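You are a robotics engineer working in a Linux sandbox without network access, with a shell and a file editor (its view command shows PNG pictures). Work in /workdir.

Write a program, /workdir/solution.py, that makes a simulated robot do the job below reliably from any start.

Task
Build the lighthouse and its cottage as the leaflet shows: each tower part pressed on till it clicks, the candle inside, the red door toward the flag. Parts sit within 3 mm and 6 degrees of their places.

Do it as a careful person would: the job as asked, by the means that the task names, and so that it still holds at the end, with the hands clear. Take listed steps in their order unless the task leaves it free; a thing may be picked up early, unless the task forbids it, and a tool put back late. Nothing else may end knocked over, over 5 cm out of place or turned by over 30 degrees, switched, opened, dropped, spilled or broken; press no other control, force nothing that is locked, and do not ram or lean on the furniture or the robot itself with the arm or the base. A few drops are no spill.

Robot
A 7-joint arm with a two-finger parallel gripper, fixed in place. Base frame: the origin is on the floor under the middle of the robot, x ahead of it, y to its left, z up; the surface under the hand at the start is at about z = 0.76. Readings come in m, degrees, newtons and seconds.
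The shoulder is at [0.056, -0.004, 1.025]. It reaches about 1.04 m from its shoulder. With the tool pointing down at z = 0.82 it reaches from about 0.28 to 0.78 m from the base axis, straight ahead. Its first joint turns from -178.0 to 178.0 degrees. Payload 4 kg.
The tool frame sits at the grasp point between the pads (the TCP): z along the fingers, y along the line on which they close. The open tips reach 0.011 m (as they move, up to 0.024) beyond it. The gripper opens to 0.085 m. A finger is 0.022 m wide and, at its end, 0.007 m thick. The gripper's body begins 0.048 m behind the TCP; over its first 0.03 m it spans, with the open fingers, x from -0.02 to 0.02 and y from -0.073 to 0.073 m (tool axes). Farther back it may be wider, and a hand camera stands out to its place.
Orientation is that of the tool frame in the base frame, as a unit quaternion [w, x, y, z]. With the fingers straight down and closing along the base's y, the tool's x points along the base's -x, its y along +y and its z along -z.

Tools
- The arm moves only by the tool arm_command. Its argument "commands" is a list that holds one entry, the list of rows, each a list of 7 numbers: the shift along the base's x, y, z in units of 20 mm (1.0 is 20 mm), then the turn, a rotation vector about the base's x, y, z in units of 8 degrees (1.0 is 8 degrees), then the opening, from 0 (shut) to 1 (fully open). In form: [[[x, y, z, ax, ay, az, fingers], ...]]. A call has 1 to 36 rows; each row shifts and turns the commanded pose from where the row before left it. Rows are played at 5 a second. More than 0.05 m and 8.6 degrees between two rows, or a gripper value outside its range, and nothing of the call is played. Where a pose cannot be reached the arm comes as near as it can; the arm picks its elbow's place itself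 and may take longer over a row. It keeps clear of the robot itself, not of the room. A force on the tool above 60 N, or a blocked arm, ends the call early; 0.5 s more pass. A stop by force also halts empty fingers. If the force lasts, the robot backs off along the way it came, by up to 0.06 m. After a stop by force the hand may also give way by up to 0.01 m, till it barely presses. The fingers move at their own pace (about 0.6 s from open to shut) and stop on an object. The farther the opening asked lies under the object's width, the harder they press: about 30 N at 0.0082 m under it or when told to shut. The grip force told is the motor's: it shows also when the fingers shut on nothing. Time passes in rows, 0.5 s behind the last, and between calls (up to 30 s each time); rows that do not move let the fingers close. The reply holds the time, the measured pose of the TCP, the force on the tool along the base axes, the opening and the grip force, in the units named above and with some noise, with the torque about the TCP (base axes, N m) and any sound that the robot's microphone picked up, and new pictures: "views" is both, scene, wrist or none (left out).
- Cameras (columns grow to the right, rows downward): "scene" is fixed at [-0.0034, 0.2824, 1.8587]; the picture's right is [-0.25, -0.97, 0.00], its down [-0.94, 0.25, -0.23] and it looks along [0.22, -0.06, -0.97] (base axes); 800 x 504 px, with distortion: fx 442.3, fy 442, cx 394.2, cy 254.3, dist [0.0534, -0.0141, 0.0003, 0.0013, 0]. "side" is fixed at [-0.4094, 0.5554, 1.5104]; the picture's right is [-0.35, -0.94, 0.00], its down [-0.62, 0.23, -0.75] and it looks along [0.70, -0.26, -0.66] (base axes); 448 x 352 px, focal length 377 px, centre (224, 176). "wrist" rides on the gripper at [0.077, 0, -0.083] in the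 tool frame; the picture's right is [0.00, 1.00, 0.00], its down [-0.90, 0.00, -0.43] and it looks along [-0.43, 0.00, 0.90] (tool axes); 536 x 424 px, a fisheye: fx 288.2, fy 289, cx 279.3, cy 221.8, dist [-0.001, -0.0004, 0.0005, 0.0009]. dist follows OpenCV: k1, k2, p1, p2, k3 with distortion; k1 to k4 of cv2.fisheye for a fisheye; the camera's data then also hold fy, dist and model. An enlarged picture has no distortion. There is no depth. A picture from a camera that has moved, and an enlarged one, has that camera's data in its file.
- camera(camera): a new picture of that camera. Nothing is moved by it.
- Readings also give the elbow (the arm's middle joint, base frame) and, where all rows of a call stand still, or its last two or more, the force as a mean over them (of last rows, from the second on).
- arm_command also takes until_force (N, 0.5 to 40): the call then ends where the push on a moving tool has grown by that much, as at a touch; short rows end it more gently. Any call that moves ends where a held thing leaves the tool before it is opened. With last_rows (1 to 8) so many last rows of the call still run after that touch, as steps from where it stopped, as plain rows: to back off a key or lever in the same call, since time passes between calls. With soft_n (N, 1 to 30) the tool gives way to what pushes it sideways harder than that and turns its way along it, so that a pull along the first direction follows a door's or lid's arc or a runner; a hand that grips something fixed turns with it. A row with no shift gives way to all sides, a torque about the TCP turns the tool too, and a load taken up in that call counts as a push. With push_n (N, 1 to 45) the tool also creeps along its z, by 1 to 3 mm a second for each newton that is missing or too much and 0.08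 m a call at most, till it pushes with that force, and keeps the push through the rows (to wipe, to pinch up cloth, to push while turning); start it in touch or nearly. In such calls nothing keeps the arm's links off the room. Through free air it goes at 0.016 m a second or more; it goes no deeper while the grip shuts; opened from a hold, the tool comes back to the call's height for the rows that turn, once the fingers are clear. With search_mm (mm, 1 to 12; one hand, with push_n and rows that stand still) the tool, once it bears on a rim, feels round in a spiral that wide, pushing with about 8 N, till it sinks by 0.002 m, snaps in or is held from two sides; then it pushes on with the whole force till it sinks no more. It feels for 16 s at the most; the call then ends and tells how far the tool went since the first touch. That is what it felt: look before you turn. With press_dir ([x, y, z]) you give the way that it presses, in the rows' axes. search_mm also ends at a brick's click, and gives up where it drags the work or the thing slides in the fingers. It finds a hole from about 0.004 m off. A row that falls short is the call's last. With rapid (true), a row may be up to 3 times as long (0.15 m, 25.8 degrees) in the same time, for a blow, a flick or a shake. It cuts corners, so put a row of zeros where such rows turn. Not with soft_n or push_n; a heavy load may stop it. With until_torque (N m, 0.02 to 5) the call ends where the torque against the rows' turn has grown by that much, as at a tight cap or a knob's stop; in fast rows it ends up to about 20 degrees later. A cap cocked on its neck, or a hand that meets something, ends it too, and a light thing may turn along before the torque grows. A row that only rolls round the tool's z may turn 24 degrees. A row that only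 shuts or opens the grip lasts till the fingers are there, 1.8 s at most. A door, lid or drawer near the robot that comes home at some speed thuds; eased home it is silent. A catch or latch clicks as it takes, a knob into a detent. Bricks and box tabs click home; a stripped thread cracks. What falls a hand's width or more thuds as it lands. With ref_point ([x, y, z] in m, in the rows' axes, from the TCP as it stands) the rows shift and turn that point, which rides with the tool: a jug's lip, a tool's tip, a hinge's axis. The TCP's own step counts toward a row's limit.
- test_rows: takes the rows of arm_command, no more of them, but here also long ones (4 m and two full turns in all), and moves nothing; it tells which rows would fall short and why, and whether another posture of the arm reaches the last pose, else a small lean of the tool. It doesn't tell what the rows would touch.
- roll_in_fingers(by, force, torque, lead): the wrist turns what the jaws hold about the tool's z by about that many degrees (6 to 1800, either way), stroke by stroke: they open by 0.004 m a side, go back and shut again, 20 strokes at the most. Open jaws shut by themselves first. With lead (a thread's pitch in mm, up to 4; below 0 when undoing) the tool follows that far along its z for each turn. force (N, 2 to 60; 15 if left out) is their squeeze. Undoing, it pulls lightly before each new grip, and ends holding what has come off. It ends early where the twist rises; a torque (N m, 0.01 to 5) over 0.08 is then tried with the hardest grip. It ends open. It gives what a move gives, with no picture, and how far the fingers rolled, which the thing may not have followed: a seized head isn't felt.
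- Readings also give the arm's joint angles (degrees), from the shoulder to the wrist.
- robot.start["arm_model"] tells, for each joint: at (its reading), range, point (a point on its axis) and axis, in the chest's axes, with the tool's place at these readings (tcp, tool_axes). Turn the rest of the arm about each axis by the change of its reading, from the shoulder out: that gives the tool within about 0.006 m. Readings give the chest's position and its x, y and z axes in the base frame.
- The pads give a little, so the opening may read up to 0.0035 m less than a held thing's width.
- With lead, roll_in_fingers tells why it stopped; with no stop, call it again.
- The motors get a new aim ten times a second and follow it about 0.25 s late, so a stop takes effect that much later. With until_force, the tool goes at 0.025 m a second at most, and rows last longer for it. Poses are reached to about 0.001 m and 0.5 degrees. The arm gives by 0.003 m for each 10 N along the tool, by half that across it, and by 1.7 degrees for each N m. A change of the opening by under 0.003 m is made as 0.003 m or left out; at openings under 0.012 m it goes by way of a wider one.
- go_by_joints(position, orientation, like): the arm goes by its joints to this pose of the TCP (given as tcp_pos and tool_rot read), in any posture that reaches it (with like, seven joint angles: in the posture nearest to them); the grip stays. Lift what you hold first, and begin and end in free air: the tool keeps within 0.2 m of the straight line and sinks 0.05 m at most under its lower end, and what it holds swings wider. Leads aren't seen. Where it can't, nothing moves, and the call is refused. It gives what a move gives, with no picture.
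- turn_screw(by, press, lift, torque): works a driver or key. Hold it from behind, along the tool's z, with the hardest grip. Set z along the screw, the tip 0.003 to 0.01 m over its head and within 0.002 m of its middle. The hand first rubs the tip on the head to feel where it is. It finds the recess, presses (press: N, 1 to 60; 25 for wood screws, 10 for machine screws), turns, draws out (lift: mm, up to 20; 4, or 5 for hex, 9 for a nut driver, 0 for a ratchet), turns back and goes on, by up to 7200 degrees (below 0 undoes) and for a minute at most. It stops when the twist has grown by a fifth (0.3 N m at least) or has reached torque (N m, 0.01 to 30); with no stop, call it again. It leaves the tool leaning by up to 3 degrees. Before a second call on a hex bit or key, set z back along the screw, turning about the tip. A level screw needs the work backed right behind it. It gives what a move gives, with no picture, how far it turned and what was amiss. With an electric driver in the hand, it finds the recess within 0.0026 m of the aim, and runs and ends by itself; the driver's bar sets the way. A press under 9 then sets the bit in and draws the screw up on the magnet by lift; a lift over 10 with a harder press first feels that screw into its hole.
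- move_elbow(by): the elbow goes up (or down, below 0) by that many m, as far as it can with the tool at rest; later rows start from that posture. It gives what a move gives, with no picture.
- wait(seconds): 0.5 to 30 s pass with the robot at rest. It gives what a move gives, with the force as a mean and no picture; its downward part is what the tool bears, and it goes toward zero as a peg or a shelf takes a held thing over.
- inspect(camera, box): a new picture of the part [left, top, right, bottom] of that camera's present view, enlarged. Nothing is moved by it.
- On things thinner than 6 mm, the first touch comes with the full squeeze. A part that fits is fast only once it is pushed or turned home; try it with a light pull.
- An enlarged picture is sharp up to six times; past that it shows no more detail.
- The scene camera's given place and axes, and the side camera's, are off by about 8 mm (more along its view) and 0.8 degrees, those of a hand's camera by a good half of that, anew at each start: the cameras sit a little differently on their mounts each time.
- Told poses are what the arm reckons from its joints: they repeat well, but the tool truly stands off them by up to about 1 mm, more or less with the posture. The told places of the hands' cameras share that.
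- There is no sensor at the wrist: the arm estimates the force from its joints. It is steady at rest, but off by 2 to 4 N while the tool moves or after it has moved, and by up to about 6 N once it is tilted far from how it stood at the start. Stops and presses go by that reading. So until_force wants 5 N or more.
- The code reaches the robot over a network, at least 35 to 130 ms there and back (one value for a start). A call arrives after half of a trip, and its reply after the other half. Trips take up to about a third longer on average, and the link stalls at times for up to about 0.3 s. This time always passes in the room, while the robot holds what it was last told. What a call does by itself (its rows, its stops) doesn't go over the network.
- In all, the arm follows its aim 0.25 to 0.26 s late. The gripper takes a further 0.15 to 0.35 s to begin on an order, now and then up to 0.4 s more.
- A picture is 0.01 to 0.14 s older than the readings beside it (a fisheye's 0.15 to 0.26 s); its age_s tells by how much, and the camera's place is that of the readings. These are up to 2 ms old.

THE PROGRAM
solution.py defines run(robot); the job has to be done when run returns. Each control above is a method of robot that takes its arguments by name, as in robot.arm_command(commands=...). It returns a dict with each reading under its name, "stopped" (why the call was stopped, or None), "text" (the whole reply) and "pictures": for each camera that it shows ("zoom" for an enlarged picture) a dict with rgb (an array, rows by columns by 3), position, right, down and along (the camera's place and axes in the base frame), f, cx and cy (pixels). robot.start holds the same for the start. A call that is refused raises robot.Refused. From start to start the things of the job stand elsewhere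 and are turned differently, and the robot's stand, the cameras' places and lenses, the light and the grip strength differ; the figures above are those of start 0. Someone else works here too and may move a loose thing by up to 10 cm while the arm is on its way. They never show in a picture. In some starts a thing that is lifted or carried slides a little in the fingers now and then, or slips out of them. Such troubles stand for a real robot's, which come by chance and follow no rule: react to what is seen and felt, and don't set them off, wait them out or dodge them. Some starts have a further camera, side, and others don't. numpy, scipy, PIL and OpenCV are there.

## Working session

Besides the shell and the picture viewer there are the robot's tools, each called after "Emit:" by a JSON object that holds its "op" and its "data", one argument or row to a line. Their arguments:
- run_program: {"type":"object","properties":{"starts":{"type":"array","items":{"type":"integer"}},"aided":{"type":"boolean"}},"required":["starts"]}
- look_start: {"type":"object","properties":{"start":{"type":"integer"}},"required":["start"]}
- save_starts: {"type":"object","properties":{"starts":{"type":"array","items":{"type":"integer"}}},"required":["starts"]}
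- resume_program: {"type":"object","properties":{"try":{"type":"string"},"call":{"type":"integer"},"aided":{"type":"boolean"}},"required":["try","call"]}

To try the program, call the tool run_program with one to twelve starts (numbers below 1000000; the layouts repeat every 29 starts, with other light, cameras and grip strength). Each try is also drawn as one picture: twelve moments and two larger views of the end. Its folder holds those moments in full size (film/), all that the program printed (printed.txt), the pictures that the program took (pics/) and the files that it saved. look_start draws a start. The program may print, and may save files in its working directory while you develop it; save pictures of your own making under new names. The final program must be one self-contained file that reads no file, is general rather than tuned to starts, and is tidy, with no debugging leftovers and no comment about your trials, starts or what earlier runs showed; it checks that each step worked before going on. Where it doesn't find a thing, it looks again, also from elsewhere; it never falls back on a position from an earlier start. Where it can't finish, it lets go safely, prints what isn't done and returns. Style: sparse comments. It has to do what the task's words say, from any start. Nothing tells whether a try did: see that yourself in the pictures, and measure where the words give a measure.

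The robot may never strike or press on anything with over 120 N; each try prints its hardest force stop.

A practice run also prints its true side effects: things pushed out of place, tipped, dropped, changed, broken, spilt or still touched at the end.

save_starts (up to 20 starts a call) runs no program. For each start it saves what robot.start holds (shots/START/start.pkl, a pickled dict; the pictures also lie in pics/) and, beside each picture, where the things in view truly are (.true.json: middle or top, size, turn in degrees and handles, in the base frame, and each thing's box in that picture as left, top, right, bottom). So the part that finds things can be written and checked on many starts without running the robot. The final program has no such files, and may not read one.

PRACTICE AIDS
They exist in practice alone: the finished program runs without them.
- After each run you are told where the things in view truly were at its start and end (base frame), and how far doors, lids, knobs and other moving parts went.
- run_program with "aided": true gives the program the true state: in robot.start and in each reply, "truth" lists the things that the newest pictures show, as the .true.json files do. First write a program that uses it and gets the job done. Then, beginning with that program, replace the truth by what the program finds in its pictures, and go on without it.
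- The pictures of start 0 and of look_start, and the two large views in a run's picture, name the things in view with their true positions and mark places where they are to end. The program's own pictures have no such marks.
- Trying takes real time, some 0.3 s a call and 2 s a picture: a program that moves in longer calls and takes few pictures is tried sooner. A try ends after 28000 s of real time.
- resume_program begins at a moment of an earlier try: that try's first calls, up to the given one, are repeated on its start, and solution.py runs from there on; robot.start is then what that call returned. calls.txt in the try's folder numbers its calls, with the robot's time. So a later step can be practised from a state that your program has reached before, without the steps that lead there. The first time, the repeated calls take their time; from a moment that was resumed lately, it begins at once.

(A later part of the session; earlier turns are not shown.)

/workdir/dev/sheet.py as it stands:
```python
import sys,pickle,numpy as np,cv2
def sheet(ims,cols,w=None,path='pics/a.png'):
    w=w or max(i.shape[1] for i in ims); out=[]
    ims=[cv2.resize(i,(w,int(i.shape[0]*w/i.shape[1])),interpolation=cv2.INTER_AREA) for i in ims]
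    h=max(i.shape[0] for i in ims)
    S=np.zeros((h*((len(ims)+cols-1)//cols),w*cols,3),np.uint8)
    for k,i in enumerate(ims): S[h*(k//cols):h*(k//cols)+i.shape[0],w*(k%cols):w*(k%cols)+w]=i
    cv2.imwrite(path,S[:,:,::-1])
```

```bash
cd /workdir && cat dev/spy.py; cat dev/log.sh; dev/log.sh 034_start61 170 | head -150
```

```text
import pickle, time, traceback, sys
np.set_printoptions(precision=1, suppress=True, linewidth=200)
_NAMES={'cottage':'white cottage','flag':'yellow flag pole','roof':'blue cottage roof','gallery':'blue gallery','candle':'battery candle','lantern':'clear lantern','dome':'red dome'}
_S=dict(home=Pose(),n=0,T={},clock=0,log=[],b=None,seen=set())
def _say(*a): print('%4d %4.0f'%(_S['n'],_S['clock']),*a,flush=True)
class _Robot:
    def __init__(s,r): s.r=r
    def __getattr__(s,k):
        f=getattr(s.r,k)
        if k in('start','Refused'): return f
        def g(**kw):
            _S['n']+=1
            try: r=f(**kw)
            except s.r.Refused as e: _say('REFUSED',k,e); raise
            _S['clock']=r.get('clock',_S['clock'])
            if k=='inspect':
                _S['seen']=set()
                if r.get('heard'): _say('HEARD in inspect',r['heard'])
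                for t in r.get('truth',[]) or []: _S['T'][t['name']]=t; _S['seen'].add(t['name'])
                a=_S['b'].arm
                _S['log'].append(dict(n=_S['n'],told=(a.told.R,a.told.p),gap=a.gap,kw=kw,pic={k:v for k,v in r['pictures']['zoom'].items() if k!='rgb'},truth=r.get('truth'),who=[f.name for f in traceback.extract_stack()[-9:-1]]))
            elif k=='test_rows':
                if 'every row' not in r['text']: _say('  test_rows:',r['text'][:300].replace('\n',' '))
            elif (r.get('stopped') and 'as was asked' not in r['stopped']) or r.get('heard'):
                _say('  ','stop:',str(r.get('stopped')).replace('stopped in ','').replace('the force on the tool changed by as much as was asked','asked')[:60].split(';')[0],'heard:',r.get('heard'),'F',r['contact_force'],'gap',r['finger_gap'])
            return r
        return g
def _err(part,pose):
    t=_S['T'].get(_NAMES.get(part.name,part.name))
    if not t or not pose: return 'no truth' if pose else 'NO POSE'
    c=pose(part.shape.middle); off=_S.get('off',np.zeros(3))
    return 'd%s tilt %.1f/%s yaw %.0f/%s%s'%((c-off-t['centre'])*1e3,angle(pose.R[:,2],Z),t['tilt'],heading(pose.R[:,0]),t['yaw'],'' if t['name'] in _S['seen'] else ' (old)')
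def _wrap(cls,name,after=None,before=None):
    f=getattr(cls,name)
    def g(self,*a,**k):
        if before: before(self,*a)
        t=time.process_time()
        try: r=f(self,*a,**k)
        except Trouble as e:
            if name in('attempt','survey','travel'): _say('TROUBLE in',name,':',e)
            raise
        if after: after(self,r,time.process_time()-t,*a)
        return r
    setattr(cls,name,g)
def _desc(m):
    if not m: return 'NONE'
    f=lambda s:'tilt %.0f roll %.0f op %.0f c%.2f'%(angle(s.tool.R[:,2],-Z),roll_of(s.tool),s.opening*1e3,s.cost)
    return 'w%.0f pitch %.0f tip %s | %s | %s | %.2f'%(m.width*1e3,angle(m.grasp.R[:,2],-Z),(m.grasp(Z*tip_reach(m.width))*1e3).round(),f(m.take),f(m.leave),m.cost)
def _isl(w):
    t=_S['T'].get('rocky island')
    return t and '%s %.1f'%((w.island.p-_S.get('off',0)-[*t['centre'][:2],.79])*1e3,wrap(heading(w.island.R[:,0])-t['yaw']))
def _gauged(s,r,t,*a):
    _say('gauge',r,_isl(s.world),'mount',np.degrees(rotvec(s.arm.mount.R)),(s.arm.mount(CAMERA.p)-CAMERA.p)*1e3)
    t=_S['T'].get('rocky island'); _S['mount']=(s.arm.mount.R,s.arm.mount.p)
    if t: _S['off']=s.world.island.p-[*t['centre'][:2],.79]
_wrap(Scout,'gauge',_gauged)
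_wrap(Scout,'survey',lambda s,r,t:_say('survey %.0fs boards %d holder %s missing'%(t,len(s.world.boards),bool(s.world.holder)),[p.name for p in s.world.parts if not p.pose]))
_wrap(Scout,'confirm',lambda s,r,t,p:_say(' confirm',p.name,r,_err(p,p.pose),'%.2f'%appraise(p.shape,p.pose,p.views,s.world.things(p)) +(' seat %s'%(np.array(s.world.misfit(p))*[1e3,1e3,1,1]) if s.world.at_seat(p) else '') if r else ''))
_wrap(Scout,'refit_island',lambda s,r,t,v,o:len(v)>1 and _say('  refit',r,_isl(s.world)))
_wrap(Scout,'scan',lambda s,r,t,c:_say(' scan',c*1e3,[p.name for p in s.world.parts if not p.pose]))
_wrap(Part,'lose',lambda s,r,t:traceback.extract_stack()[-3].name=='take' or _say(' LOST',s.name))
_wrap(Scout,'check_island',lambda s,r,t,v,held=():_say(' island',r,_isl(s.world),'%.2f'%appraise(s.world.assembly(),s.world.island,[v],held,False)))
_wrap(Planner,'to_seat',lambda s,r,t,*a:_say(' to_seat',_desc(r),'%.1fs'%t))
_wrap(Planner,'to_board',lambda s,r,t,*a:_say(' to_board',_desc(r),'%.1fs'%t))
_wrap(Builder,'attempt',None,lambda s,p,d:_say('==',p.name))
_wrap(Builder,'turn_flag',lambda s,r,t,p:_say(' turned flag'))
_wrap(Builder,'set_down',None,lambda s,t,st:_S.update(home=t@s.grasp))
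_wrap(Builder,'restage',lambda s,r,t,p,m:_say(' RESTAGED',p.name))
_wrap(Mover,'travel')
_wrap(Builder,'back_off',None,lambda s,st:traceback.extract_stack()[-3].name=='reach_for' and _say('  MET at',(s.arm.pose.p-st.tool.p)*1e3,'F',s.arm.force))
_wrap(Builder,'reach_for',lambda s,r,t,p,m:_say(' reach',_err(p,p.pose),'tool err',(s.arm.pose.p-(p.pose@m.grasp).p)*1e3,'F',s.arm.force,'q',s.arm.joints.round()))
_wrap(Builder,'take',lambda s,r,t,p,m:_say(' took gap %.1f'%(s.arm.gap*1e3)))
def _cg(s,r,t,v):
    d=_S['g0'].inv()@s.grasp; s_=s.part.shape
    _say(' grasp change',(d.inv()(_S['g0'].into(s_.middle))-_S['g0'].into(s_.middle))*1e3,np.degrees(rotvec(d.R.T)),'%.2f'%appraise(s_,s.held_pose(),[v]),_err(s.part,s.held_pose()))
_wrap(Builder,'check_grasp',_cg,lambda s,v:_S.update(g0=s.grasp))
_wrap(Builder,'line_up',lambda s,r,t,seat:_say(' lined up',(s.arm.pose.p-r.p)*1e3,'%.1f'%s.arm.pose.apart(r)[1],'F',s.arm.force))
_wrap(Builder,'slide_on',lambda s,r,t,h:_say(' slid',r,(s.arm.pose.p-h.p)*1e3,'F',s.arm.force),lambda s,h:_S.update(home=h))
_wrap(Builder,'press',lambda s,r,t,p:_say(' press',p.clicked,s.arm.snaps))
_wrap(Mover,'untwist',lambda s,r,t:_say(' UNTWIST',s.joints.round()))
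_wrap(Arm,'creep',lambda s,r,t,w,l:traceback.extract_stack()[-3].name!='reach_for' and _say('   creep',(s.pose.p-_S['home'].p)*1e3,'%.1f'%s.pose.apart(_S['home'])[1],'F',s.force))
def _pr(s,r,t,p):
    if r: _S['home']=r.tool; _say(' pressing tilt %.0f roll %.0f c%.2f'%(angle(r.tool.R[:,2],-Z),roll_of(r.tool),r.cost))
_wrap(Planner,'pressing',_pr)
_wrap(Planner,'flanking',_pr,lambda s,p:_say(' MEND',p.name))
_wrap(Arm,'push',lambda s,r,t,p,f:f>10 and _say('   push',f,_S['p0'],'->',(s.pose.p-_S['home'].p)*1e3,'%.1f'%s.pose.apart(_S['home'])[1],'F',s.force,'gap %.1f'%(s.gap*1e3)),lambda s,p,f:_S.update(p0=(s.pose.p-_S['home'].p)*1e3))
_wrap(Arm,'feel_for_hole',lambda s,r,t:_say('   FEEL',r,_S['n']-_S['n0'],_S['f0'],(s.pose.p-_S['home'].p)*1e3,'F',s.force),lambda s:_S.update(n0=_S['n'],f0=(s.pose.p-_S['home'].p)*1e3))
_wrap(Arm,'ease_off',lambda s,r,t:np.linalg.norm(s.force)>4 and _say('   eased',(s.pose.p-_S['home'].p)*1e3,'F',s.force))
_sas=sightings_at_seat
def sightings_at_seat(part,guess,views,world):
    r=_sas(part,guess,views,world)
    if len(views)==1:
        sc,p=max(r,key=lambda f:f[0]); _say('   in hand %.2f guess yaw %.0f'%(sc,heading(guess.R[:,0])),_err(part,p),'rel %.0f'%wrap(heading(p.R[:,0])-heading(views[0].tool.R[:,0])),'F',_S['b'].arm.force)
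    return r
_wrap(Builder,'take',None,lambda s,p,m:p.name=='flag' and _say(' move',_desc(m)))
_init=Builder.__init__
def _binit(s,r): _S['b']=s; _init(s,r)
Builder.__init__=_binit
_run=run
def run(robot):
    for t in robot.start.get('truth',[]) or []: _S['T'][t['name']]=t
    try: _run(_Robot(robot))
    except Exception: print(traceback.format_exc())
    _say('END cpu %.0f'%time.process_time(),[p.name for p in _S['b'].world.parts if not p.placed])
    T=_S['T']; i=T.get('rocky island')
    if i:
        I=Pose(turn(Z,i['yaw']),[*i['centre'][:2],.79]); out=[]
        for p in _S['b'].world.parts:
            t=T.get(_NAMES.get(p.name,p.name)); d=(I.into(t['centre'])-p.seat(p.shape.middle))*1e3; y=wrap(t['yaw']-i['yaw'],p.period) if p.period else 0
            out.append('%s %.0f/%.0f/%d/%.0f'%(''.join(w[0] for w in p.name.split()) if ' ' in p.name else p.name[:3],np.hypot(*d[:2]),d[2],t['tilt'],y))
        _say('FINAL',' '.join(out))
    pickle.dump(dict(log=_S['log'],mount=_S.get('mount')),open('log.pkl','wb'))
    print('\n'*3000)
#!/bin/sh
# short log of a run
grep -v '^$' /workdir/runs/$1/printed.txt | cut -c1-${2:-160}
   0    0 == cottage
  17   24 gauge True [ 0.5 -0.4 -0.9] 0.5 mount [-0.3 -0.5 -0.1] [-5.7 -0.   0.7]
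  29   42 survey 41s boards 2 holder True missing []
  35   81  confirm cottage True d[-1.1  0.4  0.2] tilt 0.2/0 yaw -10/-10.0 0.58
  35   81  to_seat w40 pitch 0 tip [0. 0. 8.] | tilt 0 roll -23 op 58 c0.14 | tilt 0 roll 10 op 58 c0.00 | 0.71 0.1s
  44   94  reach d[-1.1  0.3  0.2] tilt 0.4/0 yaw -10/-10.0 tool err [-0.2  0.2  0.2] F [0.4 0.5 1.7] q [ 14.  72.   3.  27.  -4.  82. -23.]
  45   96  took gap 39.9
  49  101  island True [ 0.1 -0.2  0.2] 0.4 0.73
  50  101  grasp change [-0.  -0.2 -0.4] [-0.5  0.6 -0.1] 0.67 d[-1.4 -0.9  0.7] tilt 0.7/1 yaw 49/48.0
  53  105  grasp change [0.1 0.1 0.1] [ 0.   0.  -0.1] 0.68 d[-1.9 -0.4  0.5] tilt 0.1/0 yaw 48/48.0
  60  112  lined up [-0.4 -0.5 13.8] 0.3 F [0.7 1.5 1.6]
  63  117    creep [0.  0.1 0. ] 0.4 F [-1.1 -0.5  8.5]
  63  117  slid True [0.  0.1 0. ] F [-1.1 -0.5  8.5]
  66  122 == cottage
  72  130   refit True [-0.1  0.2  0.6] 0.5
  72  130  confirm cottage True d[-1.7 -0.6  1.2] tilt 0.4/0 yaw 49/48.0 0.58 seat [0.4 0.1 0.4 0.3]
  72  130 == flag
  78  140  confirm flag True d[-1.6  0.1  0.5] tilt 90.3/90 yaw 174/174.0 0.54
  78  140  to_seat NONE 0.3s
  78  140  to_board w13 pitch 90 tip [-0.  3. 32.] | tilt 14 roll 81 op 19 c1.08 | tilt 15 roll -10 op 31 c0.04 | 3.04 0.4s
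  78  140  move w13 pitch 90 tip [-0.  3. 32.] | tilt 14 roll 81 op 19 c1.08 | tilt 15 roll -10 op 31 c0.04 | 3.04
  85  153  reach d[-1.7  0.   0.6] tilt 90.4/90 yaw 174/174.0 tool err [ 0.1 -0.2 -0.4] F [0.5 1.2 2.3] q [  1.  76. -14.  23.  17.  68.  76.]
  86  155  took gap 12.8
  90  161  grasp change [-0.4  0.2 -0.1] [-0.1  0.3 -0.3] 0.55 d[-1.  -0.4  1.1] tilt 90.2/90 yaw 90/90.0
  96  170    creep [ 0.2 -0.9  1.3] 0.2 F [ 0.9 -0.4 10.1]
  97  171    eased [ 0.1 -2.1  1.4] F [2.4 1.4 4.6]
  99  174  RESTAGED flag
  99  174 == flag
 105  182  confirm flag True d[-1.9  0.7  0.2] tilt 89.8/90 yaw 90/89.0 0.57
 105  182  to_seat w13 pitch 60 tip [ 0.  2. 35.] | tilt 30 roll -10 op 31 c0.02 | tilt 60 roll -83 op 31 c0.00 | 2.99 0.1s
 105  182  move w13 pitch 60 tip [ 0.  2. 35.] | tilt 30 roll -10 op 31 c0.02 | tilt 60 roll -83 op 31 c0.00 | 2.99
 111  192  reach d[-2.   0.5  0.3] tilt 90.0/90 yaw 90/89.0 tool err [-0.1 -0.1 -0. ] F [1.4 2.1 2. ] q [ 23.  44.  12. 103.   3.   4. -20.]
 112  193  took gap 12.8
 116  201  island True [-0.   0.6  0.6] 1.1 0.66
 117  201  grasp change [ 0.3 -0.1  0.3] [-0.8  1.3 -0.3] 0.53 d[-0.6 -0.8  0.7] tilt 1.1/0 yaw 50/49.0
 120  204  grasp change [-0.2  0.2 -0.1] [-0.5  0.4 -0.4] 0.54 d[-0.6 -0.   1.1] tilt 0.5/1 yaw 50/48.0
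 122  206  lined up [-0.4 -0.1 21.1] 0.2 F [-2.1  2.3  0.8]
 124  210    creep [ 0.5 -0.1 16.8] 0.5 F [-3.7  0.4 13.2]
 143  238    FEEL False 19 [ 0.5 -0.1 16.8] [-1.9 -2.1 15.8] F [-2.2  1.7  1.7]
 143  238  slid False [-1.9 -2.1 15.8] F [-2.2  1.7  1.7]
 148  242  island True [0.1 0.8 1.1] 1.2 0.67
 149  242  grasp change [-0.8  0.1 -0.7] [-0.6 -0.6 -0.4] 0.58 d[-0.4 -1.3  1.4] tilt 0.6/3 yaw 50/52.0
 152  245  grasp change [-0.1 -0.   0.3] [-0.7 -0.2 -0.3] 0.59 d[-0.4 -0.5  1.3] tilt 0.2/2 yaw 50/52.0
 158  251  lined up [ 0.1  0.  20.4] 0.5 F [-0.9  3.2  1.4]
 160  255    creep [ 0.8  0.  16.2] 0.8 F [-3.7  0.1 13.6]
 179  282    eased [-0.3 -2.1 15.5] F [-1.2  2.6  3.8]
 179  282    FEEL False 19 [ 0.8  0.  16.2] [-0.3 -2.1 15.5] F [-1.2  2.6  3.8]
 179  282  slid False [-0.3 -2.1 15.5] F [-1.2  2.6  3.8]
 180  283    eased [-0.2 -2.  15.5] F [-1.   2.6  3.6]
 184  287  island True [0.  0.9 0.8] 1.2 0.67
 185  287  grasp change [-0.7  0.  -0.3] [-0.7 -0.5 -0.4] 0.60 d[-0.7 -0.4  0.6] tilt 0.6/2 yaw 50/52.0
 188  290  grasp change [0.2 0.  0.2] [-0.6  0.  -0.4] 0.62 d[-0.5 -0.4  0.6] tilt 0.3/2 yaw 50/51.0
 189  291  lined up [-0.1  0.  20.1] 0.2 F [-0.6  2.6  1.8]
 191  294    creep [ 0.7 -0.1 16.6] 0.6 F [-2.7  1.5 11.4]
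 210  322    eased [-0.1 -2.2 15.9] F [-1.   1.8  3.7]
 210  322    FEEL False 19 [ 0.7 -0.1 16.6] [-0.1 -2.2 15.9] F [-1.   1.8  3.7]
 210  322  slid False [-0.1 -2.2 15.9] F [-1.   1.8  3.7]
 211  323    eased [ 0.  -2.2 15.9] F [-0.9  1.8  3.7]
 212  325 TROUBLE in attempt : it does not go on
 219  340    creep [0.  0.7 3.9] 0.6 F [-0.5  1.3 10.2]
 220  341    eased [-0.1  0.9  4. ] F [1.6 1.8 5.6]
 222  344 == flag
 228  352  confirm flag True d[-1.7  0.1  0.2] tilt 89.9/90 yaw 90/90.0 0.59
 228  352  to_seat w13 pitch 60 tip [ 0.  2. 35.] | tilt 30 roll -10 op 31 c0.02 | tilt 60 roll -82 op 31 c0.01 | 4.20 0.3s
 228  352  move w13 pitch 60 tip [ 0.  2. 35.] | tilt 30 roll -10 op 31 c0.02 | tilt 60 roll -82 op 31 c0.01 | 4.20
 236  365  reach d[-1.8  0.   0.6] tilt 90.0/90 yaw 90/90.0 tool err [-0.8 -0.1  0.3] F [1.  1.9 3.2] q [ 20.  44.  10. 104. -15.   3.   0.]
 237  366  took gap 12.8
 241  374  island True [-0.1  0.9  0.3] 1.2 0.70
 242  374  grasp change [-1.5  0.1  2.2] [-0.7  1.3 -0.3] 0.56 d[ 0.7 -0.6  0.4] tilt 1.4/0 yaw 50/54.0
 245  377  grasp change [-0.   0.1  0.5] [-1.   0.5 -0.4] 0.58 d[-0.6 -0.6  0.7] tilt 0.7/1 yaw 50/54.0
 247  379  lined up [-0.1 -0.1 20.3] 0.3 F [-0.2  2.6  2.2]
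 249  383    creep [ 0.9 -0.1 16.6] 0.7 F [-1.7  1.2 12.7]
 265  406    FEEL True 16 [ 0.9 -0.1 16.6] [ 0.8 -0.7 14.7] F [-1.3  1.9  2.5]
 266  408    creep [ 0.7  0.7 14.3] 1.3 F [-2.2  0.5 12.3]
 282  430    eased [ 0.5  1.1 12.4] F [-1.3  1.5  4.6]
 282  430    FEEL True 16 [ 0.7  0.7 14.3] [ 0.5  1.1 12.4] F [-1.3  1.5  4.6]
 283  432    creep [ 0.7  1.5 12. ] 2.2 F [-3.2  1.  14. ]
 299  455    eased [ 1.3  1.4 10.2] F [-2.   1.5  3.4]
 299  455    FEEL True 16 [ 0.7  1.5 12. ] [ 1.3  1.4 10.2] F [-2.   1.5  3.4]
 300  457    creep [1.  2.6 9.9] 3.3 F [-2.6  0.  13.4]
 317  481    eased [1.6 6.8 8. ] F [-0.2  1.9  4.5]
 317  481    FEEL True 17 [1.  2.6 9.9] [1.6 6.8 8. ] F [-0.2  1.9  4.5]
 317  481  slid False [1.6 6.8 8. ] F [-0.2  1.9  4.5]
 318  482    eased [1.7 8.5 7.9] F [-1.2  0.1  4.4]
 322  485  island True [0.1 0.1 0.5] 1.3 0.68
 323  485  grasp change [-7.1 -0.1 -3.5] [-2.7  2.8 -0.5] 0.56 d[-0.6 -0.5  0.6] tilt 3.1/2 yaw 52/53.0
 326  489  grasp change [ 0.7 -0.  -0.9] [-0.6  0.8 -0.4] 0.60 d[-0.5 -1.5  0.7] tilt 1.1/1 yaw 50/50.0
 331  494  lined up [-0.1  0.5 20.9] 0.3 F [-1.4  2.6  0.7]
 333  498    creep [ 0.6  0.3 16.6] 0.6 F [-4.1  2.  12.6]
 352  526    eased [-0.6  1.4 14.7] F [-1.   3.9  3.4]
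 352  526    FEEL True 19 [ 0.6  0.3 16.6] [-0.6  1.4 14.7] F [-1.   3.9  3.4]
 353  528    creep [-0.4  2.1 14.1] 1.5 F [-2.9  1.3 13.8]
 372  555    FEEL False 19 [-0.4  2.1 14.1] [-1.6  2.2 12.4] F [-0.5  1.9  3.1]
 372  555  slid False [-1.6  2.2 12.4] F [-0.5  1.9  3.1]
 377  560  island True [0.  0.7 0.2] 1.2 0.70
 378  560  grasp change [-4.3  0.5 -0.6] [-0.1  1.5 -1.6] 0.63 d[-0.1 -1.1  1.2] tilt 1.9/1 yaw 50/49.0
 381  563  grasp change [-0.1 -0.2 -0. ] [-0.3  0.3  0. ] 0.63 d[-0.4 -0.4  0.8] tilt 0.4/1 yaw 50/48.0
 384  566  lined up [-0.2  0.3 20.9] 0.4 F [-2.1  2.5  1.3]
 386  570    creep [ 0.3  0.2 17. ] 0.7 F [-1.8  1.6 11.7]
 405  597    eased [-0.6  0.5 15.6] F [-1.4  2.8  3.8]
 405  597    FEEL False 19 [ 0.3  0.2 17. ] [-0.6  0.5 15.6] F [-1.4  2.8  3.8]
 405  597  slid False [-0.6  0.5 15.6] F [-1.4  2.8  3.8]
 406  598    eased [-0.4  1.2 15.4] F [-1.9  2.7  4.3]
 407  600 TROUBLE in attempt : it does not go on
 414  615    creep [1.3 1.6 1.2] 0.5 F [-0.5  1.9  9.5]
 415  616    eased [1.9 2.2 1.5] F [0.  1.4 6.2]
 417  619 == flag
 423  628  confirm flag True d[-1.4 -0.3  0.5] tilt 89.9/90 yaw 90/90.0 0.58
 423  628  to_seat w13 pitch 45 tip [-0. -1. 28.] | tilt 46 roll -6 op 24 c0.51 | tilt 45 roll -72 op 31 c0.00 | 5.32 0.4s
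 423  628  move w13 pitch 45 tip [-0. -1. 28.] | tilt 46 roll -6 op 24 c0.51 | tilt 45 roll -72 op 31 c0.00 | 5.32
 430  640  reach d[-1.5 -0.4  0.9] tilt 89.9/90 yaw 90/90.0 tool err [-0.2  0.7  1. ] F [0.  2.6 3.8] q [ 23.  48.   2. 113. -45. -29.  30.]
 431  642  took gap 12.8
 435  650  island True [ 0.1 -0.2  0.6] -0.1 0.72
 436  650  grasp change [-0.3  0.3 -0.7] [ 0.   0.6 -0. ] 0.61 d[-3.9  3.1  1.1] tilt 1.0/1 yaw 49/29.0
 439  653  grasp change [-0.2 -0.1 -0.1] [0.2 0.1 0.1] 0.58 d[-3.6  3.1  0.7] tilt 0.4/0 yaw 49/29.0
 443  657  lined up [ 0.4  0.3 20.9] 0.4 F [-0.5  2.6  1.1]
 447  664    creep [ 0.4 -0.4 -0.1] 0.2 F [-2.   1.9  5.5]
 447  664  slid True [ 0.4 -0.4 -0.1] F [-2.   1.9  5.5]
 448  665    eased [ 0.4 -1.1  0.2] F [-0.2  5.6  3.7]
 450  669 == flag
 456  680   refit True [-0.4 -0.5  0.2] -0.2
 456  680  confirm flag True d[-1.1  0.   0.5] tilt 0.1/0 yaw 30/30.0 0.57 seat [ 0.3 -0.6  0.1 19. ]
 456  680  move w10 pitch 0 tip [ 0.  0. 86.] | tilt 0 roll -3 op 27 c0.00 | tilt 0 roll 16 op 27 c0.00 | 2.87
 462  690  reach d[-0.9 -0.2  0.6] tilt 0.1/0 yaw 30/30.0 tool err [ 0.2 -0.2  0.7] F [1.7 1.6 2.6] q [ 50.  47.  27.  69. -21.  69.   8.]
 463  692  took gap 9.7
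 464  692    in hand 0.45 guess yaw 30 d[-0.4  0.4  2. ] tilt 0.3/0 yaw 30/30.0 rel -0 F [1.7 1.6 2.6]
 466  694    in hand 0.47 guess yaw 49 d[-1.   0.2  2.3] tilt 0.2/0 yaw 49/49.0 rel -0 F [-0.3  1.5  1.6]
 469  699  turned flag
 469  699 == flag
 475  707   refit True [-0.1 -0.6 -0.3] -0.3
 475  707  confirm flag True d[-0.7 -0.3  0.2] tilt 0.2/0 yaw 49/48.0 0.57 seat [ 0.2 -0.4  0.2  0.1]
 475  707 == roof
 481  718  confirm roof True d[-0.9 -0.6  0.4] tilt 0.6/0 yaw 163/163.0 0.49
 481  718  to_seat w60 pitch 0 tip [0. 0. 2.] | tilt 1 roll 73 op 78 c0.00 | tilt 0 roll -80 op 78 c0.00 | 0.73 0.1s
 490  733  reach d[-0.9 -0.6  0.3] tilt 0.6/0 yaw 163/163.0 tool err [ 0.2  0.2 -0.2] F [1.6 2.1 1.9] q [  5.  62.  11.  53. -10.  67.  77.]
 491  735  took gap 60.1
 495  744  island True [ 0.4 -0.6 -0.4] -0.1 0.72
 496  744  grasp change [-0.4 -0.1  0.1] [-0.  -0.  -0.1] 0.47 d[-1.6 -0.6  0.6] tilt 0.3/1 yaw 49/49.0
 499  748  grasp change [-0.   0.1  0. ] [-0.1 -0.1  0.2] 0.58 d[-1.1 -0.7  0.5] tilt 0.2/1 yaw 49/48.0
 501  750  lined up [-0.   0.1 11.4] 0.4 F [1.  2.6 2.5]
 503  754    creep [0.6 0.3 1.4] 0.6 F [-0.7  1.8  9.1]
 503  754  slid True [0.6 0.3 1.4] F [-0.7  1.8  9.1]
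 506  758 == roof
 512  768   refit True [ 0.4 -0.4  0.8] -0.4
 512  768  confirm roof True d[-1.6  0.   0.9] tilt 0.6/0 yaw 49/48.0 0.55 seat [0.3 0.1 0.6 0. ]
 512  768 == large white storey
 518  779  confirm large white storey True d[-2.  -0.6  1.2] tilt 0.2/0 yaw 78/-102.0 0.57
 518  779  to_seat w56 pitch 0 tip [ 0.  0. 10.] | tilt 0 roll 5 op 74 c0.00 | tilt 0 roll -4 op 74 c0.06 | 0.48 0.1s
 526  792  reach d[-1.9 -0.6  1.1] tilt 0.1/0 yaw 78/-102.0 tool err [ 0.3 -0.2  0.1] F [0.5 2.3 3.7] q [68. 57. 10. 62. -9. 63.  5.]
 527  794  took gap 56.5
```

```bash
cd /workdir && cat dev/v.py; ls runs/034_start61/pics | head -40; python3 dev/v.py 2 700 034_start61 116 120 435 439
```

```text
import sys,glob,pickle; sys.path.insert(0,'/workdir/dev')
from sheet import *
from PIL import Image
import numpy as np
ims=[]
for a in sys.argv[3:]:
    if 'start' in a:
        r='/workdir/runs/'+a; files=sorted(glob.glob(r+'/pics/*_zoom.png'),key=lambda f:int(f.split('/')[-1].split('_')[0]))
        F=dict(zip([o['n'] for o in pickle.load(open(r+'/log.pkl','rb'))['log']],files)); continue
    ims.append(np.array(Image.open(F[int(a)]).convert('RGB')))
sheet(ims,int(sys.argv[1]),int(sys.argv[2]))
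000_scene.json
000_scene.png
000_side.json
000_side.png
000_wrist.json
000_wrist.png
001_zoom.json
001_zoom.png
005_zoom.json
005_zoom.png
006_zoom.json
006_zoom.png
009_zoom.json
009_zoom.png
013_zoom.json
013_zoom.png
017_zoom.json
017_zoom.png
020_zoom.json
020_zoom.png
024_zoom.json
024_zoom.png
028_zoom.json
028_zoom.png
032_zoom.json
032_zoom.png
035_zoom.json
035_zoom.png
039_zoom.json
039_zoom.png
043_zoom.json
043_zoom.png
046_zoom.json
046_zoom.png
060_zoom.json
060_zoom.png
061_zoom.json
061_zoom.png
065_zoom.json
065_zoom.png
```

```bash
cd /workdir && for r in 68 67 71 16 77 64; do echo "#### $r"; dev/log.sh 034_start$r 150 | awk '/== roof/{exit} {print}' | grep -E "TROUBLE|FEEL|slid|island|to_seat|lined|LOST|MET" | tail -n +5; dev/log.sh 034_start$r 150 | grep TROUBLE; done
```

```text
#### 68
  93  168    FEEL True 2 [ 0.2 -0.   8.1] [-0.9 -0.4  0.4] F [1.  2.5 2.1]
  94  169  slid True [-0.7 -0.3  0.2] F [-0.8  0.4  7. ]
 112  194  to_seat w13 pitch 45 tip [-0.  2. 23.] | tilt 39 roll -2 op 19 c0.79 | tilt 45 roll -85 op 31 c0.20 | 4.92 1.0s
 124  216  island True [-0.6  0.6  0.4] -0.3 0.65
 129  220  lined up [-0.2 -0.2 20. ] 0.2 F [-0.3 -0.5  0. ]
 151  253    FEEL False 19 [ 0.1 -0.2  3.1] [ 0.  -0.6  3.2] F [0.4 1.1 2.2]
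 151  253  slid False [ 0.  -0.6  3.2] F [0.4 1.1 2.2]
 156  257  island True [-0.7  0.4 -0.2] -0.3 0.66
 161  261  lined up [ 0.2 -0.2 20.8] 0.2 F [ 1.7  1.1 -0.3]
 183  295    FEEL False 19 [0.1 0.2 3.7] [ 0.  -0.3  3.8] F [-0.4 -0.3  3.1]
 183  295  slid False [ 0.  -0.3  3.8] F [-0.4 -0.3  3.1]
 188  299  island True [-0.8  0.5  0.6] -0.3 0.66
 192  302  lined up [-0.  -0.1 19.8] 0.4 F [ 1.   1.2 -1. ]
 214  335    FEEL False 19 [0.9 0.2 3.4] [ 0.8 -0.7  3.2] F [-0.2 -0.5  3.4]
 214  335  slid False [ 0.8 -0.7  3.2] F [-0.2 -0.5  3.4]
 216  338 TROUBLE in attempt : it does not go on
 233  366  to_seat w13 pitch 60 tip [-0. -0. 36.] | tilt 29 roll -3 op 24 c0.28 | tilt 60 roll -94 op 31 c0.00 | 5.12 0.6s
 245  388  island True [0.2 0.9 0.9] -0.3 0.65
 256  398  lined up [ 0.5 -0.4 21.2] 0.4 F [ 1.6  0.4 -2.2]
 260  406  slid True [ 0.  -0.7 -0.6] F [-0.1 -1.7  3.4]
 216  338 TROUBLE in attempt : it does not go on
 527  793 TROUBLE in attempt : it slipped out
#### 67
  82  144  to_seat NONE 0.1s
  91  157   MET at [ 1.9 -3.1  1.3] F [-3.1  3.2  2.2]
  92  159 TROUBLE in attempt : the fingers met something
  98  167  to_seat NONE 0.0s
 127  212  to_seat w13 pitch 45 tip [-0.  0. 27.] | tilt 45 roll 92 op 31 c0.18 | tilt 45 roll 81 op 31 c0.01 | 4.01 2.5s
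 141  238  island True [ 0.5 -0.7  0.4] 0.0 0.67
 151  247  lined up [ 0.4 -0.1 20.8] 0.3 F [-0.2 -1.5 -0.6]
 155  254  slid True [ 0.1  0.3 -0.4] F [-2.  -1.   0.9]
  92  159 TROUBLE in attempt : the fingers met something
 284  445 TROUBLE in attempt : the fingers met something
#### 71
  82  142  to_seat NONE 1.5s
 110  185  to_seat w13 pitch 45 tip [-1.  2. 34.] | tilt 45 roll -82 op 31 c0.26 | tilt 45 roll 27 op 31 c0.07 | 4.03 0.9s
 125  209  island True [-1.7 -0.1 -0.7] -0.8 0.67
 131  214  lined up [ 0.3  0.2 20.9] 0.4 F [ 0.2 -0.2  0.4]
 135  221  slid True [ 0.2  0.1 -1.8] F [-0.4 -2.2  2.4]
 554  830 TROUBLE in travel : the arm finds no way
 554  830 TROUBLE in attempt : the arm finds no way
#### 16
  76  137  to_seat NONE 0.1s
 104  187  to_seat w13 pitch 60 tip [ 0. -2. 35.] | tilt 30 roll -90 op 31 c0.04 | tilt 60 roll 46 op 31 c0.05 | 3.75 0.6s
 116  209  island True [ 0.  -0.3 -0.3] -0.4 0.72
 122  214  lined up [ 0.3 -0.2 20.4] 0.3 F [-0.7  0.1 -1.3]
 126  221  slid True [ 0.4  0.  -1.8] F [-0.7 -0.6  1.7]
 424  658 TROUBLE in attempt : it has moved
#### 77
  75  140  to_seat w13 pitch 60 tip [ 0. -1. 31.] | tilt 30 roll 88 op 31 c0.09 | tilt 60 roll 99 op 31 c0.02 | 4.04 1.7s
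  87  165  island True [-0.2  0.2  0.6] -0.4 0.52
  94  171  lined up [ 0.1 -0.2 20.9] 0.5 F [0.2 1.2 2.3]
  98  179  slid True [-0.1  0.2 -0.4] F [-2.9  0.6  9.8]
 174  301 TROUBLE in attempt : it has moved
#### 64
  76  146  to_seat w13 pitch 60 tip [ 0. -1. 32.] | tilt 31 roll -69 op 31 c0.13 | tilt 60 roll -44 op 31 c0.05 | 4.17 0.4s
  88  167  island True [ 0.3  0.2 -0. ] -0.2 0.71
  95  173  lined up [ 0.2  0.4 21. ] 0.4 F [-0.8  1.2 -2.1]
  99  180  slid True [ 0.2  0.1 -1.8] F [-1.6  0.   3.9]
 456  719 TROUBLE in attempt : it has moved
```

View /workdir/pics/a.png

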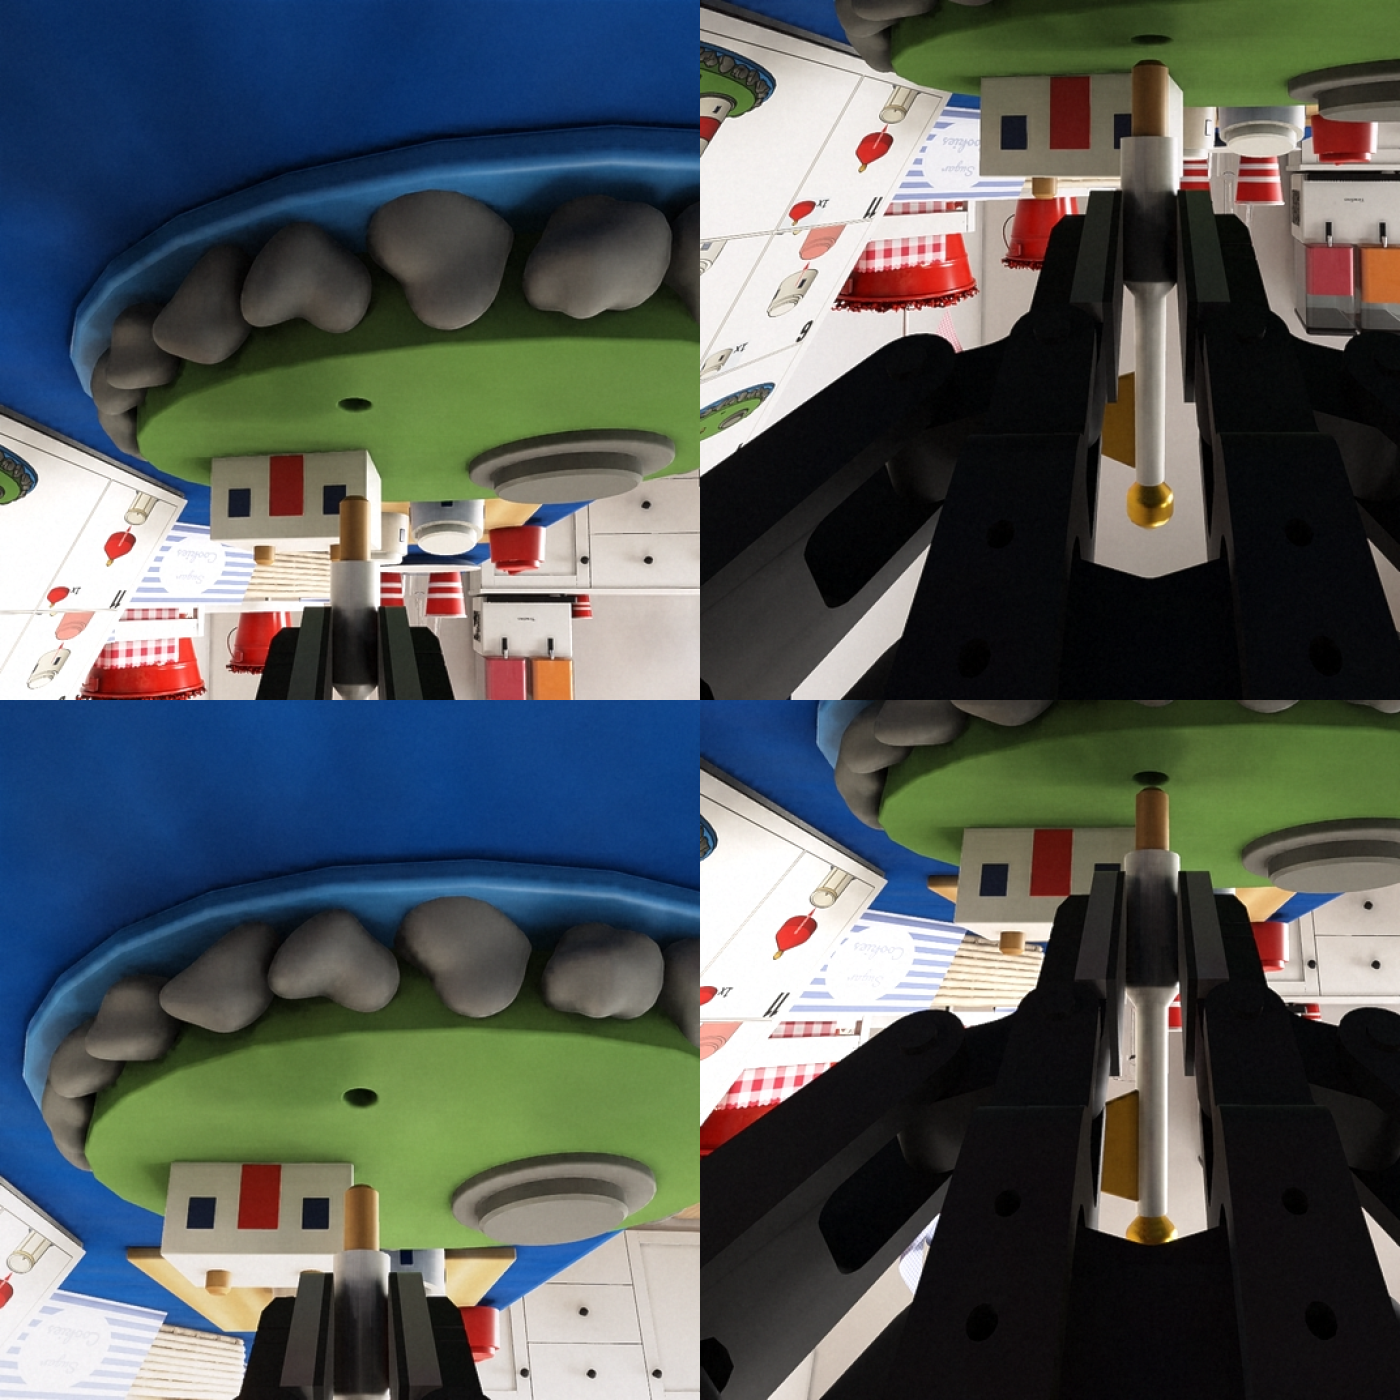

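```bash
cd /workdir && dev/log.sh 034_start68 170 | awk '$1>=70 && $1<=275'; dev/log.sh 034_start71 170 | awk '$1>=440 && $1<=700' | grep -vE "grasp change|reach|took"
```

```text
  70  135  confirm cottage True d[-0.1  1.9  0.6] tilt 0.3/0 yaw 60/60.0 0.52
  70  135  to_seat w40 pitch 0 tip [0. 0. 8.] | tilt 0 roll 41 op 58 c0.00 | tilt 0 roll -79 op 58 c0.00 | 0.63 0.1s
  77  147  reach d[-0.2  1.8  0.7] tilt 0.2/0 yaw 60/60.0 tool err [0.3 0.3 0.3] F [ 0.3  0.5 -0.5] q [ 14.  52. -13.  74.  13.  56.  30.]
  78  149  took gap 40.1
  82  156  island True [-0.  -0.2 -0. ] -0.2 0.69
  83  156  grasp change [-0.3  0.3 -0.2] [-0.   0.1 -0.2] 0.63 d[-0.2  1.1  0.2] tilt 0.3/1 yaw -43/-43.0
  86  159  grasp change [0. 0. 0.] [0. 0. 0.] 0.64 d[-0.7  1.1  0.4] tilt 0.3/1 yaw -43/-43.0
  89  162  lined up [-0.4  0.1 13.1] 0.3 F [ 0.  -0.1  0.4]
  91  165    creep [ 0.2 -0.   8.1] 0.3 F [-5.4 -1.1 10.5]
  93  168    FEEL True 2 [ 0.2 -0.   8.1] [-0.9 -0.4  0.4] F [1.  2.5 2.1]
  94  169    creep [-0.7 -0.3  0.2] 0.4 F [-0.8  0.4  7. ]
  94  169  slid True [-0.7 -0.3  0.2] F [-0.8  0.4  7. ]
  97  173 == cottage
 103  182   refit True [-0.2  0.   0. ] -0.4
 106  187  confirm cottage True d[0.  1.7 0.8] tilt 0.4/0 yaw -43/-43.0 0.57 seat [0.3 0.3 0.4 0.3]
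 106  187 == flag
 112  194  confirm flag True d[0.  1.6 0.2] tilt 82.9/83 yaw -81/-81.0 0.54
 112  194  to_seat w13 pitch 45 tip [-0.  2. 23.] | tilt 39 roll -2 op 19 c0.79 | tilt 45 roll -85 op 31 c0.20 | 4.92 1.0s
 112  194  move w13 pitch 45 tip [-0.  2. 23.] | tilt 39 roll -2 op 19 c0.79 | tilt 45 roll -85 op 31 c0.20 | 4.92
 119  206  reach d[0.  1.4 0.2] tilt 82.9/83 yaw -81/-81.0 tool err [ 0.8 -0.2 -0. ] F [ 0.  -0.2  0.5] q [  8.  64.   4.  61. -35.  20.  29.]
 120  208  took gap 12.7
 124  216  island True [-0.6  0.6  0.4] -0.3 0.65
 125  216  grasp change [-0.9  0.5 -0.5] [-0.5  0.6  0.4] 0.61 d[-0.9  2.4  1.2] tilt 0.7/1 yaw -149/-143.0
 128  219  grasp change [-0.   0.1 -0. ] [-0.1  0.3 -0.2] 0.53 d[-1.2  2.3  1.2] tilt 0.7/0 yaw -148/-143.0
 129  220  lined up [-0.2 -0.2 20. ] 0.2 F [-0.3 -0.5  0. ]
 132  226    creep [ 0.1 -0.2  3.1] 0.4 F [-0.2 -1.4  5.5]
 151  253    FEEL False 19 [ 0.1 -0.2  3.1] [ 0.  -0.6  3.2] F [0.4 1.1 2.2]
 151  253  slid False [ 0.  -0.6  3.2] F [0.4 1.1 2.2]
 156  257  island True [-0.7  0.4 -0.2] -0.3 0.66
 157  257  grasp change [ 0.2 -0.1  0.1] [-0.   0.1 -0.6] 0.57 d[-1.4  2.4  0.3] tilt 0.8/1 yaw -148/-143.0
 160  260  grasp change [-0.1  0.1 -0.2] [-0.3 -0.  -0.4] 0.57 d[-1.4  2.4  0.9] tilt 0.2/1 yaw -148/-144.0
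 161  261  lined up [ 0.2 -0.2 20.8] 0.2 F [ 1.7  1.1 -0.3]
 164  268    creep [0.1 0.2 3.7] 0.4 F [-0.3 -2.2  8.1]
 183  295    FEEL False 19 [0.1 0.2 3.7] [ 0.  -0.3  3.8] F [-0.4 -0.3  3.1]
 183  295  slid False [ 0.  -0.3  3.8] F [-0.4 -0.3  3.1]
 188  299  island True [-0.8  0.5  0.6] -0.3 0.66
 189  299  grasp change [ 0.2  0.  -0. ] [-0.5  0.2 -0.1] 0.54 d[-1.   1.7  0.9] tilt 0.1/1 yaw -148/-145.0
 192  302  grasp change [-0.1 -0.  -0.1] [-0.3 -0.  -0.5] 0.56 d[-0.7  1.7  1.2] tilt 0.3/1 yaw -148/-145.0
 192  302  lined up [-0.  -0.1 19.8] 0.4 F [ 1.   1.2 -1. ]
 195  308    creep [0.9 0.2 3.4] 0.5 F [-0.8 -2.   6.9]
 214  335    FEEL False 19 [0.9 0.2 3.4] [ 0.8 -0.7  3.2] F [-0.2 -0.5  3.4]
 214  335  slid False [ 0.8 -0.7  3.2] F [-0.2 -0.5  3.4]
 216  338 TROUBLE in attempt : it does not go on
 224  354    creep [ 0.5 -0.2  0.3] 0.4 F [-4.4 -0.2  4.9]
 227  358 == flag
 233  366  confirm flag True d[-0.1  1.4  0.1] tilt 83.0/83 yaw -80/-80.0 0.56
 233  366  to_seat w13 pitch 60 tip [-0. -0. 36.] | tilt 29 roll -3 op 24 c0.28 | tilt 60 roll -94 op 31 c0.00 | 5.12 0.6s
 233  366  move w13 pitch 60 tip [-0. -0. 36.] | tilt 29 roll -3 op 24 c0.28 | tilt 60 roll -94 op 31 c0.00 | 5.12
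 240  378  reach d[-0.1  1.3  0. ] tilt 83.1/83 yaw -80/-80.0 tool err [0.1 0.2 1.4] F [-0.6  0.2  0.7] q [  5.  73.  13.  34. -40.  58.  20.]
 241  380  took gap 12.7
 245  388  island True [0.2 0.9 0.9] -0.3 0.65
 246  388  grasp change [0.1 0.4 0.6] [-0.5  0.2 -0.4] 0.55 d[-1.8  2.8  0.9] tilt 0.3/1 yaw -148/-141.0
 249  391  grasp change [-0.   0.2 -0.2] [-0.3  0.1 -0. ] 0.56 d[-1.2  3.3  0.3] tilt 0.3/1 yaw -148/-142.0
 256  398  lined up [ 0.5 -0.4 21.2] 0.4 F [ 1.6  0.4 -2.2]
 260  406    creep [ 0.  -0.7 -0.6] 0.4 F [-0.1 -1.7  3.4]
 260  406  slid True [ 0.  -0.7 -0.6] F [-0.1 -1.7  3.4]
 263  410 == flag
 269  422   refit True [-0.1 -0.1  0.1] -0.4
 269  422  confirm flag True d[-0.4  1.1  0.4] tilt 0.2/0 yaw -140/-140.0 0.55 seat [ 0.5 -0.5  0.2 96.4]
 269  422  move w10 pitch 0 tip [ 0.  0. 87.] | tilt 0 roll -138 op 27 c0.27 | tilt 0 roll -41 op 27 c0.00 | 4.33
 274  432  reach d[-0.6  1.3  0.5] tilt 0.1/0 yaw -140/-140.0 tool err [-1.  -0.5 -0.4] F [-1.   1.1 -0.4] q [  61.   50.   41.   68.  -32.   72. -121.]
 275  433  took gap 9.7
 441  665   refit True [ 0.1  0.7 -0.6] -0.0
 441  665  confirm candle True d[ 0.7 -1.5 -0.5] tilt 0.3/0 yaw 147/68.0 0.39 seat [0.6 0.6 0.3 0. ]
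 441  665 == lantern
 447  676  confirm lantern True d[ 0.4 -1.7 -0.2] tilt 0.3/0 yaw 0/-44.0 0.61
 447  676  to_seat w42 pitch 0 tip [ 0.  0. 16.] | tilt 0 roll 5 op 60 c0.00 | tilt 0 roll 6 op 60 c0.00 | 0.45 0.0s
 459  694  island True [ 1.1  0.6 -1.3] -1.0 0.67
 465  700  lined up [-0.3 -0.2 11.3] 0.4 F [-0.6 -0.1  0.2]
 468  705    creep [-0.7  0.2  1.8] 0.5 F [-1.7 -1.2 10.3]
 468  705  slid True [-0.7  0.2  1.8] F [-1.7 -1.2 10.3]
 471  708 == lantern
 477  716   refit True [-0.4  0.1 -0.5] -0.4
 477  716  confirm lantern True d[ 1.3 -1.9 -0.6] tilt 1.0/0 yaw 147/-33.0 0.55 seat [0.6 1.8 1.  0. ]
 477  716  pressing tilt 0 roll 0 c0.00
 483  726    creep [ 0.7  1.  -1.5] 0.4 F [0.4 0.  8.8]
 484  728    push 20 [ 0.7  1.  -1.5] -> [ 0.5  1.2 -1.9] 0.5 F [-0.2  0.3 17.5] gap 31.5
 485  729    stop: None heard: snap F [-0.9, 1.0, 20.7] gap 0.0315
 485  729    push 25 [ 0.5  1.2 -1.9] -> [ 0.3  1.2 -2.6] 0.3 F [-0.9  1.  20.7] gap 31.5
 486  730    stop: row 3: the held thing left the tool heard: None F [0.2, 1.4, -0.2] gap 0.0216
 487  732  press True 6
 487  732 == dome
 493  740  confirm dome True d[ 0.3 -0.9 -0.8] tilt 0.1/0 yaw -0/69.0 0.68
 493  740  to_seat w51 pitch 0 tip [0. 0. 3.] | tilt 0 roll -1 op 69 c0.00 | tilt 0 roll 5 op 69 c0.00 | 1.15 0.1s
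 503  757  island True [ 1.1  0.4 -0.8] -1.1 0.65
 512  766  lined up [-0.1 -0.4 11.2] 0.5 F [ 0.2 -0.1 -0.7]
 513  767    creep [0.  0.2 8.5] 0.4 F [-0.1  0.9  6.3]
 518  774    stop: None heard: pop, pop, pop, pop F [-1.3, 0.6, 8.1] gap 0.0513
 519  776    stop: None heard: snap, snap, snap, snap F [1.4, 1.5, 0.9] gap 0.0513
 520  776    FEEL True 7 [0.  0.2 8.5] [-1.   1.   2.6] F [1.4 1.3 2.2]
 521  778    creep [-0.4  1.1  1.2] 0.7 F [0.2 1.3 9. ]
 521  778  slid True [-0.4  1.1  1.2] F [0.2 1.3 9. ]
 524  782 == dome
 530  790   refit True [ 0.4  0.9 -2.5] -0.2
 530  790  confirm dome True d[ 0.7 -1.3 -1.3] tilt 0.1/0 yaw 147/96.0 0.64 seat [0.2 2.  0.1 0. ]
 530  790  pressing tilt 0 roll 0 c0.00
 537  803    creep [ 0.7  0.4 -0.6] 0.4 F [-0.6  0.8  8.5]
 538  804    stop: None heard: snap F [-1.4, 1.2, 19.5] gap 0.0
 538  804    push 20 [ 0.7  0.4 -0.6] -> [ 1.  -0.9 -1.9] 0.5 F [-1.4  1.2 19.5] gap 0.0
 539  806    eased [ 1.1 -1.4 -1.7] F [-2.1  2.5  3.8]
 540  807  press True 7
 540  807 == flag
 546  817   refit True [-0.2  0.3  0.3] -0.7
 546  817  confirm flag True d[ 2.7 -2.1  0.5] tilt 2.6/0 yaw 147/148.0 0.40 seat [ 4.3 -0.   2.6  0.2]
 546  817  to_seat w13 pitch 30 tip [ 5.  4. 29.] | tilt 28 roll -43 op 31 c0.00 | tilt 30 roll -43 op 31 c0.03 | 1.67 2.2s
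 546  817  move w13 pitch 30 tip [ 5.  4. 29.] | tilt 28 roll -43 op 31 c0.00 | tilt 30 roll -43 op 31 c0.03 | 1.67
 548  828  UNTWIST [ 49.  21.   2.  59.  -1. 100.  -5.]
 549  828   test_rows: would fall short: row 9, 10, 11 (row 9: joint 6 at its end (1 is at the shoulder); short by 0.012 m and 5.0 degrees; another posture of the arm rea
 550  828   test_rows: would fall short: row 17, 18, 19, 20, 21, 22, 23, 24, 25 (row 17: joint 6, 7 at its end (1 is at the shoulder); short by 0.007 m and 16.0 degrees; 
 552  830  UNTWIST [ 49.  21.   2.  59.  -1. 100.  -5.]
 553  830   test_rows: would fall short: row 9, 10, 11 (row 9: joint 6 at its end (1 is at the shoulder); short by 0.012 m and 5.0 degrees; another posture of the arm rea
 554  830   test_rows: would fall short: row 17, 18, 19, 20, 21, 22, 23, 24, 25 (row 17: joint 6, 7 at its end (1 is at the shoulder); short by 0.007 m and 16.0 degrees; 
 554  830 TROUBLE in travel : the arm finds no way
 554  830 TROUBLE in attempt : the arm finds no way
 554  830 == flag
 560  842   refit True [-0.4  0.1  0.4] -0.7
 560  842  confirm flag True d[ 0.7 -1.5  0.6] tilt 0.3/0 yaw 148/148.0 0.36 seat [ 0.1 -0.8  0.3  0.2]
 560  842 == roof
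 566  855   refit True [-0.1  0.2  0.3] -0.6
 566  855  confirm roof True d[ 0.7 -0.9 -0.3] tilt 1.2/0 yaw 147/-33.0 0.40 seat [ 0.9 -0.5  1.2  0.9]
 566  855 END cpu 92 []
 566  855 FINAL cot 2/-0/0/0 fla 1/-1/0/0 roo 1/0/0/-1 lws 2/0/0/0 lrs 2/0/0/0 sws 2/0/0/1 srs 2/0/0/0 gal 2/1/0/0 can 2/0/0/0 lan 2/-0/0/0 dom 2/-1/0/0
```

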